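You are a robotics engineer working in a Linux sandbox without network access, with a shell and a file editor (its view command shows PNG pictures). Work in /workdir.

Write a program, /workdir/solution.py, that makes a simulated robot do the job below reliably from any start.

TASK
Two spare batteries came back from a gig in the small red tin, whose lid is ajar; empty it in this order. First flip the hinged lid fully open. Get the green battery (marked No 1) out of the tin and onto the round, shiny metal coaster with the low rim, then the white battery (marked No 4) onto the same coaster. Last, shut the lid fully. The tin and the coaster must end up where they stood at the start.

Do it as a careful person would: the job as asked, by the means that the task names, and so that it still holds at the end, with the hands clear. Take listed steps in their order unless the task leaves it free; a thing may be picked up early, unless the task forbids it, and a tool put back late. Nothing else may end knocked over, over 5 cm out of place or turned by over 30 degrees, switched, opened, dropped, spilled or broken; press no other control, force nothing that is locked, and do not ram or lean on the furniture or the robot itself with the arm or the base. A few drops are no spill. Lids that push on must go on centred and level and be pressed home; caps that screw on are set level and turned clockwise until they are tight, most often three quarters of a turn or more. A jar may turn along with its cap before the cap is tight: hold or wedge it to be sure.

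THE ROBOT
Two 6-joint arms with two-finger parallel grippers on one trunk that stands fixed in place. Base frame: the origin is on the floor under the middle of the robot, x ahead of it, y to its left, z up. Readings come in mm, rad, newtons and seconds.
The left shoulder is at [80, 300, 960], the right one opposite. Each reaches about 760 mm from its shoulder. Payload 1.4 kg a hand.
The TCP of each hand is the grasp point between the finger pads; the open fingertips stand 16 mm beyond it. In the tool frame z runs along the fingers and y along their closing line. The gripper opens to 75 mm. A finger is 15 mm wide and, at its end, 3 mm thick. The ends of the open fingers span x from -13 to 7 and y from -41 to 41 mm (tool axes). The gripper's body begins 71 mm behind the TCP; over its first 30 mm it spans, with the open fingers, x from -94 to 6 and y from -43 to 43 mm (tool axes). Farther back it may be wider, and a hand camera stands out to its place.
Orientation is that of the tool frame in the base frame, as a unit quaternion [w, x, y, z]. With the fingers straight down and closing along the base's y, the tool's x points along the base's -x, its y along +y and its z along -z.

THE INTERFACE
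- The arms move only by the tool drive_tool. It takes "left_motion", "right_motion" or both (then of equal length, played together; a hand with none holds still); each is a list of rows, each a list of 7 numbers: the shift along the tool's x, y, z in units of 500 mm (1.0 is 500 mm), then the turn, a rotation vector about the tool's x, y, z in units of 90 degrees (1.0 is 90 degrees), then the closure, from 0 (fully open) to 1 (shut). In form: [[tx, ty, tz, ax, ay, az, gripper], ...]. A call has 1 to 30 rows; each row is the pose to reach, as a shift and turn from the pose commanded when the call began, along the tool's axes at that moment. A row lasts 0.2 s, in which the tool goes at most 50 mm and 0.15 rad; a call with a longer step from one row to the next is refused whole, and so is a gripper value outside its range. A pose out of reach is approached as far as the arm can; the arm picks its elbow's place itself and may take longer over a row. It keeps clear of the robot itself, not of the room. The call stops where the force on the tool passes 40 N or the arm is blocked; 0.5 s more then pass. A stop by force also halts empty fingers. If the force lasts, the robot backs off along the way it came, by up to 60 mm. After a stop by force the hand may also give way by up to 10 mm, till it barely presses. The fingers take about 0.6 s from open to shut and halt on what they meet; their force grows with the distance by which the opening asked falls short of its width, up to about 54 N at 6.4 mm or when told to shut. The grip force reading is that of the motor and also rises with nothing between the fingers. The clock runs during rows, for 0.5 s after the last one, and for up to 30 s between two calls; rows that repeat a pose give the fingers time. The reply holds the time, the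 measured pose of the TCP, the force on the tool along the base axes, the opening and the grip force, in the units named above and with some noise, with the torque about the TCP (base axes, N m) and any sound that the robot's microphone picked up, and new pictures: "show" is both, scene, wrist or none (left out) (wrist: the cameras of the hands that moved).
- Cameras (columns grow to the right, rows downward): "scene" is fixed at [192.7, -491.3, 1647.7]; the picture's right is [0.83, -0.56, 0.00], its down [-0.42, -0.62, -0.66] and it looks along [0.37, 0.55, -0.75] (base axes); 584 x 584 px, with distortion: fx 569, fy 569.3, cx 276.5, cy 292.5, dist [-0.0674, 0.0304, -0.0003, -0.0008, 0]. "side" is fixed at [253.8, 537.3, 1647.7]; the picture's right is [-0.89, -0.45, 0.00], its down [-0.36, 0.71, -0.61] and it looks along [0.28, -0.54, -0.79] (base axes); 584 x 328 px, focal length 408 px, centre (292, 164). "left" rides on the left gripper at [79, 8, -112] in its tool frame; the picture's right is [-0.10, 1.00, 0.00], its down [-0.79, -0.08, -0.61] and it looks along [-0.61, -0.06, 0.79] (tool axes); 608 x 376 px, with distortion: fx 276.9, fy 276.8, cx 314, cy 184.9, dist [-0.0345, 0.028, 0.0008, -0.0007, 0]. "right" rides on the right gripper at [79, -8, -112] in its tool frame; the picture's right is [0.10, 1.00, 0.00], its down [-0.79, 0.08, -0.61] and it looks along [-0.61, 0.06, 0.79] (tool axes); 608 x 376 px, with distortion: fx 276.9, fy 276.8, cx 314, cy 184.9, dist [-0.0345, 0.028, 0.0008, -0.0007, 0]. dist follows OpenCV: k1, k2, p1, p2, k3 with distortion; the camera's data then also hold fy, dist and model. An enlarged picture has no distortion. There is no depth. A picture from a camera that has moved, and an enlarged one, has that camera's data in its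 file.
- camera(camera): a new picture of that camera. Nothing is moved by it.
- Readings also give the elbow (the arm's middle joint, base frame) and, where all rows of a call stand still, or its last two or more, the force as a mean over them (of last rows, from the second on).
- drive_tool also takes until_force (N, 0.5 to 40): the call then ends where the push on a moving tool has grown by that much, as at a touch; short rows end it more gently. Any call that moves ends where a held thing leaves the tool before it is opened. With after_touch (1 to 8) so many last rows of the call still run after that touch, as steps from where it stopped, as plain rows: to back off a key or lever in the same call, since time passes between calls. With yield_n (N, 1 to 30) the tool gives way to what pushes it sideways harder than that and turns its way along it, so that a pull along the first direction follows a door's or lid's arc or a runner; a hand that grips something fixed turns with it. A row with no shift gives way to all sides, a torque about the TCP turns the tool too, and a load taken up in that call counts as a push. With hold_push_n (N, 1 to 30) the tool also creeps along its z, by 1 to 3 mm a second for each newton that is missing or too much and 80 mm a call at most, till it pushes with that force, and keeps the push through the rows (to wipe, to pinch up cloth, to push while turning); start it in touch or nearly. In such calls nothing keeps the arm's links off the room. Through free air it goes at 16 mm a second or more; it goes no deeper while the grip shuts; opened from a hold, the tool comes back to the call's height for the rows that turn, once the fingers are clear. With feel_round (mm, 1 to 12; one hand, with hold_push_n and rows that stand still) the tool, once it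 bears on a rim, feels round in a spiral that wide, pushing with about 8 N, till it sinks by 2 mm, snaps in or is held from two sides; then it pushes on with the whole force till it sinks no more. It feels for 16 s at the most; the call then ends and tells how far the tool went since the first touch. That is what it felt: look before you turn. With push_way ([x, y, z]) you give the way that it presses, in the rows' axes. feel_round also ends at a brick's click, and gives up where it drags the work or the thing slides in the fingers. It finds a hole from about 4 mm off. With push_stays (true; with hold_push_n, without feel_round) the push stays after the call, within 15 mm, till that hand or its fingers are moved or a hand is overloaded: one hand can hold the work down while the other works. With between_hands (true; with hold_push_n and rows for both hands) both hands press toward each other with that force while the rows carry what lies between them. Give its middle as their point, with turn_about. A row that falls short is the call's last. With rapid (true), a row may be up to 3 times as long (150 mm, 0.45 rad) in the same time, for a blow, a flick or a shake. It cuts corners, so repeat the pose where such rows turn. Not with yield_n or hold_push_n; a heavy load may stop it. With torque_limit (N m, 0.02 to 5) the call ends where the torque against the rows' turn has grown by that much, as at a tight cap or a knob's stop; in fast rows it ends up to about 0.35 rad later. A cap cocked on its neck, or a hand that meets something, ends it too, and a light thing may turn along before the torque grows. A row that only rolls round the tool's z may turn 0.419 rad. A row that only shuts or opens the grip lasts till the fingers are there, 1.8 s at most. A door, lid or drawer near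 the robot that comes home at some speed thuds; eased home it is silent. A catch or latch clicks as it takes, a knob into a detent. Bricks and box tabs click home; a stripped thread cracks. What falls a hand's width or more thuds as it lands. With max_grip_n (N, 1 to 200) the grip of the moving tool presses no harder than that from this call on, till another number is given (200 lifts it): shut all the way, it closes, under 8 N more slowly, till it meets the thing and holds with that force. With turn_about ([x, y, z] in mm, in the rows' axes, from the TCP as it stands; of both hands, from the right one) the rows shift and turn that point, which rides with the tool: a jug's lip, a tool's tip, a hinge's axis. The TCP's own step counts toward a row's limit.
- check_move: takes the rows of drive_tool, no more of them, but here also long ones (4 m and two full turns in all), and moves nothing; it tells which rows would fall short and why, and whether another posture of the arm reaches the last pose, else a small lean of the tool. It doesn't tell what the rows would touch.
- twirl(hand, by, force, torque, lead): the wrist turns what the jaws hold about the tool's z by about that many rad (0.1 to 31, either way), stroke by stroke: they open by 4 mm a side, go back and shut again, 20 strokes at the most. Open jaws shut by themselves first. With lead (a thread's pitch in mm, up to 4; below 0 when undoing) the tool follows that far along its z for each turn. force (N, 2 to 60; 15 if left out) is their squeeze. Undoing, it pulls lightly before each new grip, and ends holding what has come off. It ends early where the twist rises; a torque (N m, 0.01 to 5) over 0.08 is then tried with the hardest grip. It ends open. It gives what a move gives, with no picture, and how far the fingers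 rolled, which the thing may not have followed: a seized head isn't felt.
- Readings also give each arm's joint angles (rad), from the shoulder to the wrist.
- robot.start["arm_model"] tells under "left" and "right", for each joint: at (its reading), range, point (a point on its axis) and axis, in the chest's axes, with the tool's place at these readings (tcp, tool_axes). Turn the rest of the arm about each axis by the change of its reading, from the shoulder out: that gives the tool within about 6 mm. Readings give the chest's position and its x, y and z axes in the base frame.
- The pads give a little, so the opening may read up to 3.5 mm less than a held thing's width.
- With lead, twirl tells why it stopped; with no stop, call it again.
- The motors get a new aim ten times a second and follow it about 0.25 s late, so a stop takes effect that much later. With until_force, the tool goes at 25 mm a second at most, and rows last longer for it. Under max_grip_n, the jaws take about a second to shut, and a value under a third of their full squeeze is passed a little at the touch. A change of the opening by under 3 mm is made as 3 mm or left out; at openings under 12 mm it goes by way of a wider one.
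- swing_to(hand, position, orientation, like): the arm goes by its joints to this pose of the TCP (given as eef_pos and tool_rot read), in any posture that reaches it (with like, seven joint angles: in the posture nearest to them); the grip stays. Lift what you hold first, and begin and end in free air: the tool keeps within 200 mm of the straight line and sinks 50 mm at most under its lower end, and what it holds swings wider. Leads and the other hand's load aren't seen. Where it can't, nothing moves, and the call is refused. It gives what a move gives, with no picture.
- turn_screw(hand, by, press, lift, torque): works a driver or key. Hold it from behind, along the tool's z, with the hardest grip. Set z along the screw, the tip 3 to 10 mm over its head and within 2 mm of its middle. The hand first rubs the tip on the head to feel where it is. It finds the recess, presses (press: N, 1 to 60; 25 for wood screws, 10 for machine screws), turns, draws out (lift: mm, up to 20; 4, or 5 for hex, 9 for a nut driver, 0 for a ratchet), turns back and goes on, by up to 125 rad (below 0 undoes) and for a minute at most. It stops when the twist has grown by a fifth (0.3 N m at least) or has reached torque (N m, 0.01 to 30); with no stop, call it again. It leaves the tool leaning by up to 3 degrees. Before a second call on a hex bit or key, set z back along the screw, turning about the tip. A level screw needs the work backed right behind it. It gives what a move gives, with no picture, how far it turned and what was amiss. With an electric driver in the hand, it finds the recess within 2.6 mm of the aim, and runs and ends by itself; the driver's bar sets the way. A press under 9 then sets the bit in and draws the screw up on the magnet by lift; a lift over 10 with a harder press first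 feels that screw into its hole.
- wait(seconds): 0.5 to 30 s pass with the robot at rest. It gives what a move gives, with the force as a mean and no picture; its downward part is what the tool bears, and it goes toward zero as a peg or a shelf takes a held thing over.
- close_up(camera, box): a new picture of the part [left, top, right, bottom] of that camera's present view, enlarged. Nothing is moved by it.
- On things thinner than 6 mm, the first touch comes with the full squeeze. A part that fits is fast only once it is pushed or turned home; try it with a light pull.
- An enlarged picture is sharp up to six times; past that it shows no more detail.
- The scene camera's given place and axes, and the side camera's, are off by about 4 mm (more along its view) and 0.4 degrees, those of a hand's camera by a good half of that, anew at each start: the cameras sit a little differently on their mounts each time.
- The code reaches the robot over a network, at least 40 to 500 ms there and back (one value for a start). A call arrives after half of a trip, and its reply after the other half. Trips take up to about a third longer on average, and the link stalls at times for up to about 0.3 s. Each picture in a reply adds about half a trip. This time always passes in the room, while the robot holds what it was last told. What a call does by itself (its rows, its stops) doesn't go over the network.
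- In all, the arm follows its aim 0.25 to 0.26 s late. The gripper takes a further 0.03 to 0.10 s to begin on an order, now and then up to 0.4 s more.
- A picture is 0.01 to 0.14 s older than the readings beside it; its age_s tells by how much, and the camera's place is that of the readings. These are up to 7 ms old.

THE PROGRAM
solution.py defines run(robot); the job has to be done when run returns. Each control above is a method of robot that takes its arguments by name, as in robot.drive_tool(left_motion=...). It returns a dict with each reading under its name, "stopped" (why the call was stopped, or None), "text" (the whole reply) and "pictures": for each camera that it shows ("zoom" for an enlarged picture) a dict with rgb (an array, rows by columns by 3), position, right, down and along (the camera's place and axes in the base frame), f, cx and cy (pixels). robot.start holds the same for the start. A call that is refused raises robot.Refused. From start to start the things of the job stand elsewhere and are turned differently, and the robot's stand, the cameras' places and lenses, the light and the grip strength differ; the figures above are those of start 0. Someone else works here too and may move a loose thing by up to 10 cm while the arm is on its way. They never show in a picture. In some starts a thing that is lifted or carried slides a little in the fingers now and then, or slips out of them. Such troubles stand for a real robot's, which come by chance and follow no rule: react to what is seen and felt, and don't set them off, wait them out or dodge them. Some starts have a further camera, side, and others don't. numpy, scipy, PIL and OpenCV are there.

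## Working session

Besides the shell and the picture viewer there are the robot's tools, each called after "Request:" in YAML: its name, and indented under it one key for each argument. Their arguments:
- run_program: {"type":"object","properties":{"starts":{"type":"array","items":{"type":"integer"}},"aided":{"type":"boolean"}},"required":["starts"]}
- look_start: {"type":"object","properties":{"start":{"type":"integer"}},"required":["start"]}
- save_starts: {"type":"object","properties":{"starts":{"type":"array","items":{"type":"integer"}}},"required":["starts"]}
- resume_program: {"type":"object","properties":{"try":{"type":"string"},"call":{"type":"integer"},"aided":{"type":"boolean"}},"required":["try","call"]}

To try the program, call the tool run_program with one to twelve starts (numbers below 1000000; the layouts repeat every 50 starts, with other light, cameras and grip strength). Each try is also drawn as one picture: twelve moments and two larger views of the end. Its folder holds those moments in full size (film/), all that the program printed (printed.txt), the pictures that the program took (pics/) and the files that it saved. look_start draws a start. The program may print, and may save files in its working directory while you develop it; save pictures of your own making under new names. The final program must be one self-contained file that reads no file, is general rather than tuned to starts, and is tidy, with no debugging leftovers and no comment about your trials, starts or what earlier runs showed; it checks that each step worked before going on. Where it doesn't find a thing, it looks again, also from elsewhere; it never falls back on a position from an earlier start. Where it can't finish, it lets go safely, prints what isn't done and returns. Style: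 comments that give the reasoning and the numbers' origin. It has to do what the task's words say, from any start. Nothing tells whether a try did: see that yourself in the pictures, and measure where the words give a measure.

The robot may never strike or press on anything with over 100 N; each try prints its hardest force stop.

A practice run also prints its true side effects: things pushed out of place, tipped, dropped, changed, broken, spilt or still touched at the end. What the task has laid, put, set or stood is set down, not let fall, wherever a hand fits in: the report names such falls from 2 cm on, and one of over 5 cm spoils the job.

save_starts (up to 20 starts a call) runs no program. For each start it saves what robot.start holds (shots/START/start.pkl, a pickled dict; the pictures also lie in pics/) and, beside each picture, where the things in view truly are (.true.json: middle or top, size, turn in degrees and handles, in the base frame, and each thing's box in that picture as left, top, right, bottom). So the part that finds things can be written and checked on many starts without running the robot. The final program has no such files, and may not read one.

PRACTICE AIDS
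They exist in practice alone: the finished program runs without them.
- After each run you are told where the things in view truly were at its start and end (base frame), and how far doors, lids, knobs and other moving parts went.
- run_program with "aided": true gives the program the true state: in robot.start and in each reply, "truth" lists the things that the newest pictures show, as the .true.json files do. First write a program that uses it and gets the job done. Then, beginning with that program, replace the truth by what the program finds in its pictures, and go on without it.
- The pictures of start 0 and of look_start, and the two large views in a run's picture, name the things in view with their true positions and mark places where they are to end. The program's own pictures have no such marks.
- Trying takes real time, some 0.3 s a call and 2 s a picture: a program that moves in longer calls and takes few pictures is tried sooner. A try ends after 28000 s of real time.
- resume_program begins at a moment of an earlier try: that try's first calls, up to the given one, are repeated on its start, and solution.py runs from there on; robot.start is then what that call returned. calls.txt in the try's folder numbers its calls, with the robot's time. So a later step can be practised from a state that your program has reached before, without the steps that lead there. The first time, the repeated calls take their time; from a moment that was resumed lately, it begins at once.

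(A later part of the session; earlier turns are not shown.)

View /tmp/t.png

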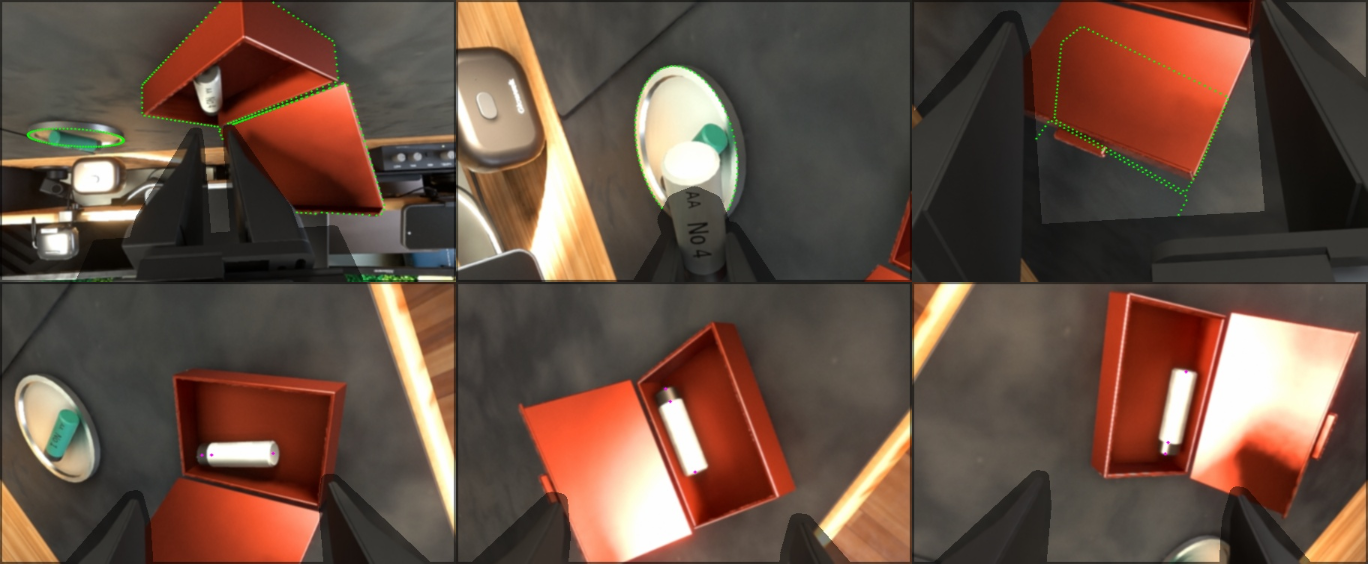

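```bash
cd /workdir/dev; ls; wc -l p*.py; cat mk.sh; ls ../runs | tail -12; ls ../runs/052_start532 | head -30
```

```text
base.py
cal1.pkl
cal1.py
cal2.py
cal3.py
dbg.py
e1.py
e10.py
e11.py
e12.py
e13.py
e2.py
e3.py
e4.py
e5.py
e6.py
e7.py
e8.py
e9.py
e_push.py
film.py
fing.pkl
fing.py
grid.py
inj.py
inj2.py
inj3.py
inj4.py
lib1.py
mk.sh
mkres.py
off.py
old
p1.py
p2.py
p3.py
p4.py
p5.py
r1.py
r2.py
reach.py
res.sh
show.sh
st1.py
t_any.py
t_b.py
t_b2.py
t_b3.py
t_b4.py
t_b5.py
t_b6.py
t_c.py
t_carry.py
t_edge.py
t_find.py
t_fr.py
t_kin.py
t_pert.py
t_plan.py
t_push.py
t_r.py
t_r2.py
t_relay.py
t_sh.py
t_t.py
t_tv.py
t_v.py
t_w.py
tile.py
trk.py
  397 p1.py
  412 p2.py
  394 p3.py
  111 p4.py
  484 p5.py
 1798 total
#!/bin/bash
cd /workdir/dev; cat p1.py p2.py p3.py p4.py p5.py "$@" > ../solution.py; python3 -m py_compile ../solution.py && echo built; rm -rf ../__pycache__
050_start535
050_start546
050_start548
051_start555
052_start500
052_start525
052_start532
052_start551
052_start553
052_start573
052_start594
052_start599
calls.txt
d01_tin_scene.jpg
d02_tin_scene.jpg
d03_tin_side.jpg
d04_coaster_scene.jpg
d05_coaster_scene.jpg
d06_coaster_side.jpg
d07_tin_right.jpg
d08_tin_right.jpg
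d09_tin_right.jpg
d100_b_white.jpg
d101_tin_left.jpg
d102_tin_scene.jpg
d103_coaster_left.jpg
d104_b_green.jpg
d105_tin_left.jpg
d106_b_white.jpg
d107_coaster_left.jpg
d108_b_green.jpg
d109_tin_left.jpg
d10_tin_right.jpg
d110_b_white.jpg
d111_tin_left.jpg
d112_coaster_left.jpg
d113_b_green.jpg
d114_tin_left.jpg
d115_coaster_left.jpg
d116_b_white.jpg
d117_coaster_right.jpg
d118_b_green.jpg
```

```bash
cd /workdir/dev; cat p5*.py
```

```text
# ------------------------------------------------------------------------------ the job

THINGS = {"tin": (TIN, tin_candidates), "coaster": (COASTER, coaster_candidates)}
ROUNDS = 20                                 # for each step; a relay and its check alone take three


class Job:
    def __init__(self, robot):
        self.robot = robot
        self.arms = {hand: Arm(robot, hand) for hand in SIDE}
        self.active = self.arms["left"]         # the arm that moved last
        self.fixed_cameras = [camera for camera in ("scene", "side") if camera in robot.start["pictures"]]
        self.estimate = Estimate.initial()
        self.batteries = {}                     # where each colour was last seen or laid
        self.lid_guesses = [LID_AJAR]
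        self.eye, self.shunned = None, []       # where the last look was taken from, and those that didn't help
        self.load = None                        # the colour in hand, its grip, and the grip for the coaster
        self.regrip = False                     # the battery in hand wouldn't land, so it is to be taken anew
        self.shoves_left = dict.fromkeys(THINGS, 7)      # 10 cm take three

    @property
    def x(self):
        return self.estimate.x

    def obstacles(self):
        return obstacles(self.x, self.batteries.values())

    def others(self, colour):
        return [battery for other, battery in self.batteries.items() if other != colour]

    def middle(self, thing):
        return np.r_[self.x[TIN], self.x[DESK] + 25] if thing == "tin" else coaster_centre(self.x) + COASTER_TOP * UP

    # ---- moving

    def take_over(self, arm):
        """Only one arm is over the desk at a time. On its first call it rises and checks its camera."""
        if arm is not self.active:
            self.park(self.active)
        self.active = arm
        if not arm.raised:
            views = [self.view(arm.hand, self.robot.start["pictures"][arm.hand])]
            arm.rise_to_home()
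            arm.mount = calibrate_mount(arm.hand, views + [self.picture(arm.hand)])
        elif not arm.anchored:
            self.park(arm)
            arm.anchor()

    def travel(self, arm, q, room=15.0):
        via = plan_route(self.x, arm.hand, arm.q, q, max(arm.width, 0), self.obstacles(), arm.held, room)
        arm.follow(via[1:], CARRYING if arm.held else FAST)

    def park(self, arm):
        if arm.raised and norm(arm.miss(arm.home)) > 25:
            self.travel(arm, arm.home, 25.0)

    def home_in(self, arm, place, relative, rise=0.0):
        """Take the hand to `rise` mm over a pose given in a place's frame, and correct it by sight.

        Returns the joint readings for the pose itself.
        """
        def goal():
            return joints_for(self.x, arm.hand, frame_of(self.x, place) @ relative)

        self.travel(arm, lifted(arm.hand, goal(), rise), 12.0 if arm.held else 15.0)
        for _ in range(3):
            # From this low the coaster's rim is a thin ellipse, half of it hidden: less of it has to fit.
            if place in THINGS and not self.confirm(place, arm.hand, 0.55 if place == "tin" else 0.45):
                raise Mishap(f"the {place} is not where it was")
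            q = lifted(arm.hand, goal(), rise)
            off = norm(arm.miss(q)[:2])
            arm.settle(q, 8.0 if rise else 3.0)
            if off < 2.5:
                break
        return goal()

    # ---- looking

    def view(self, camera, picture):
        if camera in self.fixed_cameras:
            given = pose(np.stack([picture[axis] for axis in ("right", "down", "along")], 1), picture["position"])
            return View(camera, picture, lambda x: nudge(x[ERRORS[camera]], given[:3, 3]) @ given)
        arm = self.arms[camera]
        q, mount = arm.q, arm.mount
        view = View(camera, picture, lambda x: true_pose(x, camera, q) @ mount)
        parts = [*finger_slices(arm.width).reshape(2, -1, 3), corners(*BODY)] + ([arm.held.hull()] if arm.held else [])
        return view.without(carry(inv(mount), part) for part in parts)

    def picture(self, camera):
        return self.view(camera, self.robot.camera(camera=camera)["pictures"][camera])

    def close_up(self, camera, point, radius):
        """An enlarged picture of what lies within the radius of a point."""
        whole = self.view(camera, self.robot.start["pictures"][camera])      # only for its geometry
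        size = np.array(whole.free.shape[::-1])
        half = size * np.clip(radius * whole.scale(self.x, point) / size[1], 1 / 12, 1 / 2)
        centre = np.clip(whole.project(self.x, point[None])[0], half, size - half)
        box = [int(edge) for edge in (*(centre - half), *(centre + half))]
        return self.view(camera, self.robot.close_up(camera=camera, box=box)["pictures"]["zoom"])

    def fit(self, thing, view, prior, any_yaw=False):
        if view.camera in SIDE:
            prior = prior.loosened(ERRORS[view.camera], ARM_DRIFT)
        if thing == "coaster":
            hulls = [carry(inv(view.place(self.x)), battery.hull()) for battery in self.batteries.values()]
            fitted, quality = fit_coaster(view.without(hulls), prior)
        else:
            # The tin is not quite its model, so each side of it tells slightly different angles.
            prior = prior.loosened([YAW, LID], deg([0.2, 0.5]))
            yaws = prior.x[YAW] + deg(np.arange(0, 360, 15) if any_yaw else [0])
            fitted, quality = fit_tin(view, prior, yaws, self.lid_guesses)
        return fitted, quality, prior.surprise(fitted)

    def adopt(self, fitted):
        """Take over a new estimate; the batteries go along with what they lie on."""
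        for colour, battery in self.batteries.items():
            place = place_of(self.x, battery.centre)
            self.batteries[colour] = battery.moved(frame_of(fitted.x, place) @ inv(frame_of(self.x, place)))
        self.estimate = fitted

    def confirm(self, thing, camera, least=0.7):
        """Refine the estimate with a close-up and return it. None if the thing is not where it was."""
        view = self.close_up(camera, self.middle(thing), 75)
        fitted, quality, surprise = self.fit(thing, view, self.estimate)
        if quality < least or surprise > 6:
            return None
        self.adopt(fitted)
        if thing == "tin":
            self.lid_guesses = [self.x[LID]]
        return view

    def overviews(self):
        """Sets of pictures to search in: first those to be had without moving, then the hands' from over the desk."""
        yield map(self.picture, self.fixed_cameras + [self.active.hand] * self.active.raised)
        for ahead, hand in itertools.product((540, 660), SIDE):
            self.go_look(self.arms[hand], np.array([ahead, 60 * SIDE[hand], self.x[DESK]]), 110)
            yield [self.picture(hand)]

    def search(self, thing):
        """Find a thing with no regard to where it was."""
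        index, candidates = THINGS[thing]
        unknown = self.estimate.loosened(index, [100, 100])
        if thing == "tin":
            unknown = unknown.loosened([YAW, LID], [1, 1])
        for views in self.overviews():
            best = None, 0.72                   # other round things fit the coaster's rim by up to 0.7
            for view, place in ((view, place) for view in views for _, place in candidates(view, self.x)):
                close = self.close_up(view.camera, np.r_[place, self.x[DESK] + 15], 90)
                fit = self.fit(thing, close, unknown.with_values(index, place), any_yaw=True)
                best = max(best, fit, key=lambda fit: fit[1])
                if best[1] > 0.9:
                    break
            if best[0]:
                return self.adopt(best[0])
        raise Mishap(f"the {thing} was not found")

    def go_look(self, arm, target, room):
        self.take_over(arm)
        cost, T = plan_look(self.x, arm.hand, arm.q, target, self.obstacles(), room, self.shunned)
        if np.isfinite(cost):
            if not arm.held:
                arm.closure = 0.0
            self.travel(arm, joints_for(self.x, arm.hand, T), room)
            self.eye = (T @ arm.mount)[:3, 3]

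    def inspect(self, thing, arm):
        """Measure a thing with a hand's camera and return the picture. If it isn't there, search for it."""
        if not arm.calibrated and thing == "coaster":
            self.inspect("tin", arm)            # its outline tells far more than a circle does
        # Till the arm's error is known, the hand may be 25 mm from where it seems to be.
        self.go_look(arm, self.middle(thing), 20 if arm.calibrated else 45)
        view = self.confirm(thing, arm.hand, 0.6 if thing == "tin" else 0.7)      # glare blurs the lid's edges
        if not view:
            # Either the thing has moved, or the arm's error is not what it seemed.
            self.estimate = self.estimate.loosened(ERRORS[arm.hand], ARM_SPREAD / 3)
            self.search(thing)
            raise Mishap(f"the {thing} was not seen where it was expected")
        arm.calibrated = True
        return view

    def spot(self, colour, view, places, around, radius):
        """Whether the picture shows the battery lying at one of these places. If so, it is noted there."""
        battery, score = find_battery(view, self.x, colour, around, radius, self.batteries.get(colour))
        if score < LEAST_SCORE[colour] or place_of(self.x, battery.centre) not in places:
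            return False
        self.batteries[colour] = battery
        return True

    def last_place(self, colour):
        return place_of(self.x, self.batteries[colour].centre) if colour in self.batteries else "tin"

    def examine(self, thing, arm, wanted=None):
        """Measure the tin or the coaster and the batteries that lie there. Returns their colours."""
        view = self.inspect(thing, arm)
        colours = [colour for colour in PAINT if colour == wanted or self.last_place(colour) == thing]
        return [colour for colour in colours if self.spot(colour, view, [thing], self.middle(thing), 35)]

    def spot_on_mat(self, colour, arm, around):
        self.go_look(arm, around, 30)
        for thing in THINGS:                    # whichever is in sight tells where the camera is
            self.confirm(thing, arm.hand)
        return self.spot(colour, self.close_up(arm.hand, around, 80), ["mat"], around, 55)

    def locate(self, colour, arm):
        """Measure a battery: where it should be, else wherever it has got to."""
        expected = self.last_place(colour)
        if expected == "mat" and self.spot_on_mat(colour, arm, self.batteries[colour].centre):
            return
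        for thing in sorted(THINGS, key=lambda thing: thing != expected):
            if colour in self.examine(thing, arm, colour):
                return
        between = np.r_[(self.x[TIN] + self.x[COASTER]) / 2, self.x[DESK]]
        for view in itertools.chain.from_iterable(self.overviews()):
            if view.camera in self.fixed_cameras:
                view = self.close_up(view.camera, between, 220)
            # On the coaster it needn't be measured closely, and its glare may well have hidden it from the hand.
            if self.spot(colour, view, ["mat", "coaster"], between, 220):
                if self.last_place(colour) == "coaster" or self.spot_on_mat(colour, arm, self.batteries[colour].centre):
                    return
        raise Mishap(f"the {colour} battery was not found")

    def survey(self):
        for thing in THINGS:
            self.search(thing)
            for camera in self.fixed_cameras:
                self.confirm(thing, camera)
        self.estimate = self.estimate.with_first_places()
        return True

    # ---- keeping the tin and the coaster in their places

    def astray(self, thing):
        """Whether it is further from its first place than handling explains. Batteries on it make a push a risk."""
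        loaded = any(self.last_place(colour) == thing for colour in self.batteries)
        return norm(way_back(self.x, thing)) > (20 if loaded else 10)

    def put_back(self, thing):
        """True once the thing stands in its first place, or can't be got there; otherwise it gets a push toward it."""
        if not self.astray(thing) or not self.shoves_left[thing]:
            return True
        cost, hand = min((plan_shove(self.x, hand, thing, self.batteries.values())[0], hand) for hand in SIDE)
        if not np.isfinite(cost):
            return True
        if self.load:
            self.lay(aside=True)
            return False
        arm = self.arms[hand]
        self.shoves_left[thing] -= 1
        self.examine(thing, arm)
        cost, path = plan_shove(self.x, hand, thing, self.batteries.values())
        if not np.isfinite(cost):
            raise Mishap(f"there is no way to push the {thing}")
        path = inv(frame_of(self.x, thing)) @ path
        arm.set_opening(0.0, max_grip_n=LIGHT_GRIP)
        arm.sink_to(self.home_in(arm, thing, path[0], HOVER))
        behind, touching, end = frame_of(self.x, thing) @ path
        index, push = THINGS[thing][0], (end - touching)[:3, 3]
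        self.adopt(self.estimate.with_values(index, self.x[index] + push[:2]))
        self.jog(thing, 8.0)
        via = joints_for(self.x, hand, np.array([touching, end]))
        arm.follow(via, GENTLE)
        # Dragging on the mat holds the soft arm back by up to 8 mm; any more is a snag, not to be forced.
        lag = np.clip(arm.miss(via[1]) @ unit(push), 0, 8)
        arm.follow([joints_for(self.x, hand, shifted(end, lag * unit(push)))], GENTLE)
        clear = joints_for(self.x, hand, shifted(behind, push))
        arm.follow([clear, lifted(hand, clear, HOVER)], SLOW)
        self.examine(thing, arm)
        return False

    # ---- the lid

    def swing_lid(self, goal):
        """True once the lid is seen to be at the goal angle; otherwise it gets a push toward it."""
        def there():
            # A picture tells the angle to about 0.6 degrees; only the shut lid can be pressed against its stop.
            return self.x[LID] > goal - deg(1.5) if goal else self.x[LID] < deg(1)

        arm = self.active
        if not there():
            arm = self.arms[min(SIDE, key=lambda hand: plan_stroke(self.x, hand, self.batteries.values(), goal)[0])]
        self.inspect("tin", arm)
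        if there():
            return True
        cost, path = plan_stroke(self.x, arm.hand, self.batteries.values(), goal)
        if not np.isfinite(cost):
            raise Mishap("there is no way to push the lid")
        path, opening = inv(tin_frame(self.x)) @ path, goal > self.x[LID]
        arm.set_opening(0.0, max_grip_n=LIGHT_GRIP)
        self.home_in(arm, "tin", path[0])
        path, outward = tin_frame(self.x) @ path, (tin_frame(self.x) @ lid_frame(goal))[:3, 2]
        via = joints_for(self.x, arm.hand, path)
        # Unseen, the fingertip is good to about 4 mm: opening stops 5 mm short, shutting aims 6 mm further (3 N).
        end = joints_for(self.x, arm.hand, shifted(path[-5], (-5 if opening else -6) * outward))
        self.lid_guesses = np.linspace(self.x[LID], goal, 5)
        self.estimate = self.estimate.loosened([*TIN, YAW, LID], [3, 3, deg(3), 1])
        arm.follow(via[1:4], SLOW)
        arm.settle(via[3], 3.0)
        arm.follow(via[4:-5], SLOW)
        arm.follow([end], GENTLE)
        self.estimate = self.estimate.with_values(LID, goal)
        if opening:
            self.ease_lid(arm, goal, outward)
        arm.follow(via[-4:] + arm.q - via[-5], SLOW)
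        return False

    def ease_lid(self, arm, goal, outward):
        """The last degrees go by sight: against the stop, a push too light to feel (under 1 N) would tip the tin."""
        for _ in range(6):
            if not self.confirm("tin", arm.hand, 0.55) or self.x[LID] > goal - deg(0.7):
                return
            # The tip is 44 mm or more from the hinge, so this push can't be too long.
            T = shifted(true_pose(self.x, arm.hand, arm.q), 38 * (goal - self.x[LID]) * outward)
            self.estimate = self.estimate.loosened([*TIN, LID], [0.5, 0.5, deg(5)])
            arm.follow([joints_for(self.x, arm.hand, T)], SLOW)

    # ---- the batteries

    def move_battery(self, colour):
        """True once the battery is seen lying on the coaster; otherwise it is brought one leg nearer."""
        if not self.put_back("coaster"):
            return False
        if self.load:
            self.examine("coaster", self.active)        # laying it down went wrong
        else:
            self.locate(colour, self.active)
            battery = self.batteries[colour]
            if on_coaster(self.x, battery.centre, -10.0):       # nearer to the edge it may tip or roll off
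                return True
            if in_tin(self.x, battery.centre) and self.x[LID] < LID_OPEN - deg(10):
                self.swing_lid(LID_OPEN)
                return False
            grip, taker = plan_carry(self.x, battery, self.others(colour))
            if not grip:
                if on_coaster(self.x, battery.centre):
                    return True
                raise Mishap(f"the {colour} battery or the coaster is out of reach")
            # The hand that does it has to see both ends of the way itself.
            self.examine("coaster", self.arms[grip.hand])
            self.locate(colour, self.arms[grip.hand])
            self.pick(colour, grip, taker)
        self.lay(aside=self.regrip)
        return False

    def pick(self, colour, grip, taker):
        arm, battery = self.arms[grip.hand], self.batteries[colour]
        cost, T, width = plan_pick(self.x, grip, battery, self.others(colour))
        if not np.isfinite(cost):
            raise Mishap(f"there is no way to take the {colour} battery")
        place = place_of(self.x, battery.centre)
        self.take_over(arm)
        arm.set_opening(width)
        q = self.home_in(arm, place, inv(frame_of(self.x, place)) @ T, HOVER)
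        arm.sink_to(q)
        arm.set_opening(0.0, max_grip_n=FIRM_GRIP)
        self.jog(place)
        if not arm.holds_battery():
            closed_to = arm.width
            arm.set_opening(width)
            raise Mishap(f"the fingers closed to {closed_to:.0f} mm instead of on the {colour} battery")
        cap_ahead = np.sign(grip.battery.moved(T).axis @ battery.axis)
        arm.held, self.load = Battery(grip.battery.centre, cap_ahead * grip.battery.axis), (colour, grip, taker)
        del self.batteries[colour]
        self.regrip = False
        arm.follow([lifted(arm.hand, q, HOVER)], SLOW)

    def lay(self, aside=False):
        """Lay the battery in hand on the coaster or, if told to or its grip doesn't suit that, on the mat."""
        colour, grip, taker = self.load
        arm, others = self.arms[grip.hand], self.others(colour)
        choices = [coaster_spots(self.x, grip, others), relay_spots(self.x, taker, others)]
        for spots in choices if grip is taker and not aside else choices[::-1]:
            _, T = plan_release(self.x, grip, *spots, others)
            if T is not None:
                break
        else:
            raise Mishap(f"there is no way to lay the {colour} battery down")
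        place = place_of(self.x, arm.held.moved(T).centre)
        self.take_over(arm)
        q = self.home_in(arm, place, inv(frame_of(self.x, place)) @ T, HOVER)
        if not arm.holds_battery():
            raise Mishap(f"the {colour} battery slipped out of the fingers")
        # Held this loosely, a battery that has tilted in the fingers comes level as it lands.
        arm.set_opening(0.0, max_grip_n=LOOSE_GRIP)
        self.jog(place)
        try:
            arm.sink_to(q)
        except Mishap:
            self.regrip = True
            raise
        arm.let_go()
        T = true_pose(self.x, arm.hand, q)
        self.batteries[colour] = arm.held.moved(T)
        arm.held = self.load = None
        if place == "coaster" and overhang(self.x, grip.battery.moved(T).frame()) > SLIGHT_OVERHANG:
            q = self.push_in(colour, grip, q)
        arm.follow([lifted(arm.hand, q, HOVER)], SLOW)

    def push_in(self, colour, grip, q):
        """Slide the battery just let go in over the coaster's edge, by its end.

        It doesn't roll that way, and the shut fingers need hardly reach further than they did in
        holding it. Takes and returns the joint readings that the arm is to be at.
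        """
        arm = self.arms[grip.hand]
        T = true_pose(self.x, arm.hand, q)
        laid = grip.battery.moved(T).frame()
        way, push = laid[:3, 0], min(overhang(self.x, laid) + 5, grip.overlap + 4)
        end = np.r_[(laid[:3, 3] - CELL_HALF * way)[:2], self.middle("coaster")[2] + CELL_RADIUS]
        # No higher than the end's middle, or the fingers may ride up on it and tip the battery.
        touching = shifted(T, np.minimum(end - carry(T, NOSE)[0], [np.inf, np.inf, 0]))
        behind, pushed, clear = joints_for(self.x, arm.hand, shifted(touching, np.outer([-6, push, push - 8], way)))
        arm.set_opening(BACKING_WIDTH)
        arm.follow([joints_for(self.x, arm.hand, shifted(T, -(grip.overlap + 7) * way))], GENTLE)
        arm.set_opening(0.0, max_grip_n=LIGHT_GRIP)
        arm.settle(behind, 3.0)
        self.batteries[colour] = self.batteries[colour].moved(pose(np.eye(3), push * way))
        arm.follow([pushed], GENTLE)
        arm.follow([clear], GENTLE)
        return clear

    def jog(self, place, by=2.0):
        """The tin and the coaster are light: fingers at work on them shift them by some mm and degrees."""
        if place == "tin":
            self.estimate = self.estimate.loosened([*TIN, YAW], [by, by, deg(by)])
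        elif place == "coaster":
            self.estimate = self.estimate.loosened(COASTER, [by, by])

    # ---- when things go wrong

    def back_off(self):
        for arm in self.arms.values():
            if arm.held and not arm.holds_battery():
                arm.held = self.load = None
        arm = self.active
        if arm.raised and true_pose(self.x, arm.hand, arm.q)[2, 3] < self.x[DESK] + 60:
            arm.follow([lifted(arm.hand, arm.q, 25.0)], SLOW)

    def repeat(self, step):
        """Run a step, which looks before it acts, till it sees that it is done."""
        for _ in range(ROUNDS):
            try:
                if step():
                    return
            except (Mishap, self.robot.Refused) as mishap:
                print("Trying again:", mishap)
                if self.eye is not None:
                    self.shunned.append(self.eye)
                with contextlib.suppress(Mishap, self.robot.Refused):
                    self.back_off()
        raise Failed("it went wrong too often")

    def leave(self):
        """True once nothing is in a hand and the hands are clear of the desk."""
        if self.load:
            self.lay(aside=True)
        self.park(self.active)
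        return True


def run(robot):
    job = Job(robot)

    def both_on_coaster():
        return job.move_battery("green") and job.move_battery("white")

    steps = [("find the tin and the coaster", job.survey),
             ("open the lid", lambda: job.swing_lid(LID_OPEN)),
             ("lay the green battery on the coaster", lambda: job.move_battery("green")),
             ("lay the white battery on the coaster", both_on_coaster),
             ("shut the lid", lambda: job.swing_lid(0.0) and job.put_back("tin")),
             ("see that both batteries still lie on the coaster", both_on_coaster)]
    try:
        while steps:
            job.repeat(steps[0][1])
            print("Done:", steps.pop(0)[0])
        for thing in filter(job.astray, THINGS):
            print(f"Not done: putting the {thing} back; it stands {norm(way_back(job.x, thing)):.0f} mm from its place")
    except Failed as reason:
        print(f"Stopped, as {reason}. Not done:", "; ".join(name for name, _ in steps))
    try:
        job.repeat(job.leave)
    except Failed as reason:
        print(f"Not done: taking the hands clear, as {reason}.")
```

```bash
cd /workdir/dev; cat p1.py
```

```text
"""Empty the pick tin: open its lid, lay both batteries on the coaster, shut the lid.

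The arms' readings are off by up to 2 cm and 6 degrees, far more than the 6 mm between
the two batteries. So the program keeps one Kalman estimate of the things' places and of
the arms' errors, and corrects it with every picture by fitting the outlines of the tin
and the coaster, whose sizes are known. Every pose is picked from a grid of candidates by
reach and by clearance. Each step looks first, acts, and repeats till it sees that it is
done; a tin or coaster that has left its place is slid back to it.

Lengths are in mm and angles in rad unless stated otherwise.
"""
import contextlib
import copy
import itertools

import cv2
import numpy as np
from scipy.spatial.distance import cdist
from scipy.spatial.transform import Rotation

deg = np.radians
inv = np.linalg.inv
UP = np.array([0.0, 0.0, 1.0])


class Mishap(Exception):
    """Something did not go as planned; the step looks again and starts over."""


class Failed(Exception):
    """A step of the job could not be done."""


# ------------------------------------------------------------------------------ geometry
# All of these take single values or stacks of them.

def norm(v):
    return np.linalg.norm(v, axis=-1)


def unit(v):
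    return np.asarray(v) / (norm(v)[..., None] + 1e-12)


def turn(axis, angle):
    """Rotation about axis 0 (x), 1 (y) or 2 (z)."""
    i, j = (axis + 1) % 3, (axis + 2) % 3
    R = np.zeros(np.shape(angle) + (3, 3))
    R[..., axis, axis] = 1
    R[..., i, i] = R[..., j, j] = np.cos(angle)
    R[..., j, i], R[..., i, j] = np.sin(angle), -np.sin(angle)
    return R


def from_rotvec(v):
    return Rotation.from_rotvec(v).as_matrix()


def to_rotvec(R):
    return Rotation.from_matrix(R).as_rotvec()


def pose(R, p):
    T = np.zeros(np.broadcast_shapes(R.shape[:-2], np.shape(p)[:-1]) + (4, 4))
    T[..., :3, :3], T[..., :3, 3], T[..., 3, 3] = R, p, 1
    return T


def carry(T, points):
    """The points (n x 3) moved by the pose T."""
    return points @ np.swapaxes(T[..., :3, :3], -1, -2) + T[..., None, :3, 3]


def shifted(T, by):
    return pose(T[..., :3, :3], T[..., :3, 3] + by)


def nudge(six, about):
    """A small shift and turn about a point, as a pose."""
    R = from_rotvec(six[3:])
    return pose(R, six[:3] + about - R @ about)


def grid(*axes):
    """All combinations of the values, one array for each argument."""
    return [a.ravel() for a in np.meshgrid(*axes, indexing="ij")]


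def corners(low, high):
    return np.array(list(itertools.product(*zip(low, high))), float)


def attitude(heading, lean, roll=0.0):
    """Fingers down, leaned out toward a heading, then rolled about their own axis."""
    return turn(2, heading) @ turn(1, np.pi - lean) @ turn(2, roll)


# ---------------------------------------------------------------------------- the robot
# Link sizes and joint ranges as robot.start["arm_model"] gives them. The six joints are
# counted as: heading, shoulder, elbow, wrist pitch, wrist sideways, roll.

SIDE = {"left": 1.0, "right": -1.0}
UPPER_ARM, FOREARM, WRIST_LINK, SHOULDER_OUT = 264.0, 252.2, 74.1, 20.0
ELBOW_STRAIGHT = 0.24
WRIST_TO_TCP = np.array([44.0, 0.0, 166.2])
# 0.05 rad inside the ranges, and the elbow 0.2 rad (3 mm) short of straight, where it would flip.
JOINT_LOW = np.array([-1.5, -1.0, ELBOW_STRAIGHT + 0.2, -1.48, -1.48, -2.0])
JOINT_HIGH = np.array([1.5, 1.6, 3.0, 1.48, 1.48, 2.0])
LONGEST_SPAN = np.sqrt(UPPER_ARM**2 + FOREARM**2 + 2 * UPPER_ARM * FOREARM * np.cos(0.18))
FULL_WIDTH = 75.0


def arm_base(hand):
    return np.array([60.0, 300.0 * SIDE[hand], 960.0])


def forward(hand, q):
    heading, shoulder, elbow, pitch, sideways, roll = np.moveaxis(q, -1, 0)
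    fore, wrist = shoulder + elbow - ELBOW_STRAIGHT, shoulder + elbow + pitch
    links = ((UPPER_ARM, shoulder), (FOREARM, fore), (WRIST_LINK, wrist))
    out = SHOULDER_OUT + sum(length * np.sin(a) for length, a in links)
    up = sum(length * np.cos(a) for length, a in links)
    centre = np.stack([out * np.cos(heading), out * np.sin(heading), up], -1)
    R = turn(2, heading) @ turn(1, wrist) @ turn(0, -sideways) @ turn(2, roll)
    return pose(R, arm_base(hand) + centre + R @ WRIST_TO_TCP)


def joints(hand, T):
    """Joint angles for a tool pose. Beyond reach they fall short of it, with the elbow just past its limit."""
    R = T[..., :3, :3]
    x, y, z = np.moveaxis(T[..., :3, 3] - R @ WRIST_TO_TCP - arm_base(hand), -1, 0)
    heading = np.arctan2(y, x)
    S = turn(2, -heading) @ R
    wrist = np.arctan2(S[..., 0, 2], S[..., 2, 2]) % (2 * np.pi)
    sideways = np.arcsin(np.clip(S[..., 1, 2], -1, 1))
    roll = np.arctan2(S[..., 1, 0], S[..., 1, 1])
    out = np.hypot(x, y) - SHOULDER_OUT - WRIST_LINK * np.sin(wrist)
    up = z - WRIST_LINK * np.cos(wrist)
    span, slope = np.minimum(np.hypot(out, up), LONGEST_SPAN), np.arctan2(out, up)

    def angle_at(near, far):
        return np.arccos(np.clip((near**2 + span**2 - far**2) / (2 * near * span), -1, 1))

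    shoulder = slope - angle_at(UPPER_ARM, FOREARM)
    elbow = slope + angle_at(FOREARM, UPPER_ARM) - shoulder + ELBOW_STRAIGHT
    return np.stack([heading, shoulder, elbow, wrist - shoulder - elbow, sideways, roll], -1)


def camera_mount(hand):
    """A hand camera's nominal pose in the tool frame (columns: right, down, along)."""
    along = unit([-0.61, -0.0595 * SIDE[hand], 0.79])
    right = unit(np.cross(along, UP))
    return pose(np.stack([right, np.cross(along, right), along], 1), [79.4, 7.8 * SIDE[hand], -112.6])


# A finger's shape in the tool frame, measured in side and front pictures of the gripper:
# its edge toward the camera is straight, the other edge flares, and it thickens from 3 mm.
FINGER_Z = np.array([-64.0, -58, -50, -37, -27, -12, 3, 16])
FINGER_FLARE = np.array([-94.0, -94, -75, -52, -44, -32, -19, -7])
FINGER_THICK = np.array([21.0, 21, 21, 17, 13, 7.5, 5, 3])
FINGER_EDGE = 6.5
FINGERTIP = np.array([0.0, 0.0, 16.0])
NOSE = np.array([[FINGER_FLARE[-1], 0.0, 16.0]])     # the corner that leads when the shut fingers lean out
BODY = np.array([[-94.0, -43, -92], [8, 43, -62]])
# The wrist motors and the camera's cube as (centre, radius) balls.
BALLS = [(np.array([-44.0, 0, z]), 32.0) for z in (-115, -155, -195, -235)]
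CAMERA_BALL = 17.0
# The body and camera sit 60 to 150 mm behind the tips, where a degree or two of error
# shows, so they count as this much bigger than they are.
BULK_MARGIN = 4.0


def finger_slices(width):
    """Corners of the fingers' cross-sections: finger x slice x 4 x 3."""
    return np.array([[[(x, side * (width / 2 + y), z) for x in (flare, FINGER_EDGE) for y in (0, thick)]
                      for z, flare, thick in zip(FINGER_Z, FINGER_FLARE, FINGER_THICK)]
                     for side in (-1, 1)])


def hand_balls(hand):
    mount = camera_mount(hand)
    cube = mount[:3, 3] - 11 * mount[:3, 2]
    stalk = [(np.array([x, 0, -125.0]), 8.0) for x in (0, 20, 40, 60)]
    return BALLS + stalk + [(cube, CAMERA_BALL)]


def with_radius(points, radius):
    """Points as balls (x, y, z, radius)."""
    return np.column_stack([points, np.full(len(points), radius)])


def finger_outline(width):
    return with_radius(finger_slices(width).reshape(-1, 3), 0.0)


def bulk_outline(hand):
    """Balls that bound the hand behind its fingers, to test it against the desk."""
    balls = [(*centre, radius + BULK_MARGIN) for centre, radius in hand_balls(hand)]
    return np.vstack([with_radius(corners(*BODY), BULK_MARGIN), balls])


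def hand_distance(hand, width, points):
    """Distance of points (tool frame) from the hand; below zero inside it."""
    def solid(*faces):
        outside = np.sqrt(sum(np.maximum(f, 0)**2 for f in faces))
        return outside + np.minimum(np.maximum.reduce(faces), 0)

    x, y, z = np.moveaxis(points, -1, 0)
    gap = np.abs(y) - width / 2
    # 0.76 and 0.95 are the cosines of the flare's and the back's slopes.
    finger = solid(np.maximum(x - FINGER_EDGE, 0.76 * (np.interp(z, FINGER_Z, FINGER_FLARE) - x)),
                   np.maximum(-gap, 0.95 * (gap - np.interp(z, FINGER_Z, FINGER_THICK))),
                   np.maximum(z - FINGER_Z[-1], FINGER_Z[0] - z))
    bulk = solid(*(np.maximum(low - v, v - high) for v, low, high in zip((x, y, z), *BODY)))
    for (cx, cy, cz), radius in hand_balls(hand):
        bulk = np.minimum(bulk, np.sqrt((x - cx)**2 + (y - cy)**2 + (z - cz)**2) - radius)
    return np.minimum(finger, bulk - BULK_MARGIN)


# --------------------------------------------------------------------------- the things
# Sizes as fitted to close-ups from many sides. The tin's frame: origin under its middle,
# x along the hinge, y toward the hinge. The lid's frame: the same when shut, but with its
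# origin on the hinge.

TIN_BOX = np.array([[-45.0, -30, 0], [45, 30, 19.4]])
TIN_FLOOR = 2.0
HINGE = np.array([0.0, 32, 21])
LID_BOXES = np.array([[[-47.4, -64.3, -0.6], [47.4, 0.5, 0.7]],      # plate
                      [[-47.4, -64.3, -7.1], [47.4, -63.3, 0.7]],    # front skirt
                      [[-11.6, -68.8, -1.0], [11.6, -63.3, 0.5]]])   # thumb tab
LID_AJAR, LID_OPEN = deg(30), deg(114)    # the hinge's stop is at 115 degrees
# What lies on the coaster rests level with its rim, which therefore stops nothing from rolling off.
COASTER_RADIUS, COASTER_TOP = 43.0, 8.0
CELL_RADIUS, CELL_HALF = 7.0, 25.0        # an AA battery
DESK_HEIGHT = 933.0                       # only the first guess: the estimate refines it


def lid_frame(angle):
    return pose(turn(0, -np.asarray(angle)), HINGE)


def circle(radius, z, count):
    a = np.arange(count) * 2 * np.pi / count
    return np.stack([radius * np.cos(a), radius * np.sin(a), np.full(count, z)], 1)


def box_edges(box, step):
    """Points along a box's twelve edges, and each one's edge direction."""
    points, directions = [], []
    for axis, size in enumerate(box[1] - box[0]):
        count = int(size / step)
        for others, k in itertools.product(itertools.product((0, 1), repeat=2), range(count)):
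            points.append(box[0] + np.insert(np.array(others, float), axis, (k + 0.5) / count) * (box[1] - box[0]))
            directions.append(np.eye(3)[axis])
    return np.array(points), np.array(directions)


class Battery:
    """A battery's middle and axis, in the base frame or (when held) in the tool frame."""

    def __init__(self, centre, axis):
        self.centre, self.axis = centre, axis

    def moved(self, T):
        return Battery(T[:3, :3] @ self.centre + T[:3, 3], T[:3, :3] @ self.axis)

    def frame(self):
        """For a battery that lies flat: x along it, z up."""
        return pose(turn(2, np.arctan2(self.axis[1], self.axis[0])), self.centre)

    def balls(self):
        # Balls out to 4 mm from the ends cover the square shoulders well enough.
        along = np.linspace(4 - CELL_HALF, CELL_HALF - 4, 11)[:, None]
        return with_radius(self.centre + along * self.axis, CELL_RADIUS)

    def hull(self):
        side = unit(np.cross(self.axis, [0.1, 0.1, 1]))
        axes = np.array([side, np.cross(self.axis, side), self.axis])
        return self.centre + np.vstack([circle(CELL_RADIUS, end, 8) for end in (-CELL_HALF, CELL_HALF)]) @ axes

    def distance(self, points):
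        along = np.clip((points - self.centre) @ self.axis, 4 - CELL_HALF, CELL_HALF - 4)
        return norm(points - self.centre - along[..., None] * self.axis) - CELL_RADIUS


# ------------------------------------------------------------------------- the estimate
# One state vector: for each arm six joint offsets and a shift and turn of its base; for
# each fixed camera a shift and turn; the tin's x, y, yaw and lid angle; the coaster's x, y;
# the desk's height; and the x, y at which the tin and the coaster stood at the start.

ERRORS = {"left": np.arange(0, 12), "right": np.arange(12, 24),
          "scene": np.arange(24, 30), "side": np.arange(30, 36)}
TIN, YAW, LID, COASTER, DESK = np.arange(36, 38), 38, 39, np.arange(40, 42), 42
FIRST_TIN, FIRST_COASTER = np.arange(43, 45), np.arange(45, 47)
# Spreads as found by comparing readings with pictures; the wrist joints err most.
ARM_SPREAD = np.r_[deg([0.5, 0.5, 0.7, 2.5, 1.5, 2.0]), [4.0] * 3, deg([0.4] * 3)]
CAMERA_SPREAD = np.r_[[4.0] * 3, deg([0.4] * 3)]
# Backlash and flexing, which change from one posture to the next.
ARM_DRIFT = np.r_[deg([0.15, 0.1, 0.1, 0.2, 0.2, 0.2]), [0.5] * 3, [0.0] * 3]


def tin_frame(x):
    return pose(turn(2, x[YAW]), np.r_[x[TIN], x[DESK]])


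def coaster_centre(x):
    return np.r_[x[COASTER], x[DESK]]


def frame_of(x, place):
    """The frame that whatever lies in the tin, on the coaster or on the mat moves along with."""
    if place == "tin":
        return tin_frame(x)
    return pose(np.eye(3), coaster_centre(x) if place == "coaster" else x[DESK] * UP)


def way_back(x, thing):
    """From where the tin or the coaster stands to where it stood at the start."""
    return np.r_[x[FIRST_TIN] - x[TIN] if thing == "tin" else x[FIRST_COASTER] - x[COASTER], 0.0]


def in_tin(x, points):
    return (np.abs((points[..., :2] - x[TIN]) @ turn(2, x[YAW])[:2, :2]) < TIN_BOX[1, :2]).all(-1)


def on_coaster(x, points, margin=0.0):
    return norm(points[..., :2] - x[COASTER]) < COASTER_RADIUS + margin


def place_of(x, point):
    return "tin" if in_tin(x, point) else "coaster" if on_coaster(x, point) else "mat"


def floor_under(x, points, margin=0.0):
    return x[DESK] + TIN_FLOOR * in_tin(x, points) + COASTER_TOP * on_coaster(x, points, margin)


def true_pose(x, hand, q):
    """Where the tool really is when the joints read q."""
    error = x[ERRORS[hand]]
    return nudge(error[6:], arm_base(hand)) @ forward(hand, q + error[:6])


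def linearised(function, x, active):
    """A function's value at the state x, and its slopes along the active parts of the state."""
    value = function(x)
    J = np.zeros((len(value), len(x)))
    for i in active:
        J[:, i] = (function(x + 1e-5 * (np.arange(len(x)) == i)) - value) / 1e-5
    return value, J


class Estimate:
    """The state x with its covariance P. Methods return a new estimate."""

    def __init__(self, x, P):
        self.x, self.P = x, P

    @staticmethod
    def initial():
        spread = np.r_[ARM_SPREAD, ARM_SPREAD, CAMERA_SPREAD, CAMERA_SPREAD, 100, 100, 1, 1, 100, 100, 8, [1] * 4]
        return Estimate(np.zeros(len(spread)), np.diag(spread**2)).with_values([LID, DESK], [LID_AJAR, DESK_HEIGHT])

    def loosened(self, index, spread):
        P = self.P.copy()
        P[index, index] += np.square(spread)
        return Estimate(self.x, P)

    def with_values(self, index, values):
        x = self.x.copy()
        x[index] = values
        return Estimate(x, self.P)

    def with_first_places(self):
        """Note where the things stand now. Being part of the state, the note gains from later corrections."""
        A, notes = np.eye(len(self.x)), [*FIRST_TIN, *FIRST_COASTER]
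        A[notes] = A[[*TIN, *COASTER]]
        return Estimate(A @ self.x, A @ self.P @ A.T).loosened(notes, 0.01)

    def surprise(self, later):
        """By how many standard deviations, all told, a later estimate differs from this one."""
        change = later.x - self.x
        return np.sqrt(change @ np.linalg.solve(self.P, change))

    def updated(self, misfit, around, active, noise, weight=1.0, cutoff=np.inf):
        """Kalman update that drives misfit(x) to zero, linearised at the state `around`.

        Misfits beyond the cutoff lose weight (Cauchy), so stray edges do little harm.
        """
        r, J = linearised(misfit, around, active)
        x, prior = around, inv(self.P)
        for k in range(6):
            w = weight / noise**2 / (1 + ((r + J @ (x - around)) * (2 + k) / cutoff)**2)
            P = inv(prior + J.T @ (J * w[:, None]))
            x = self.x - P @ J.T @ (w * (r + J @ (self.x - around)))
        return Estimate(x, (P + P.T) / 2)
```

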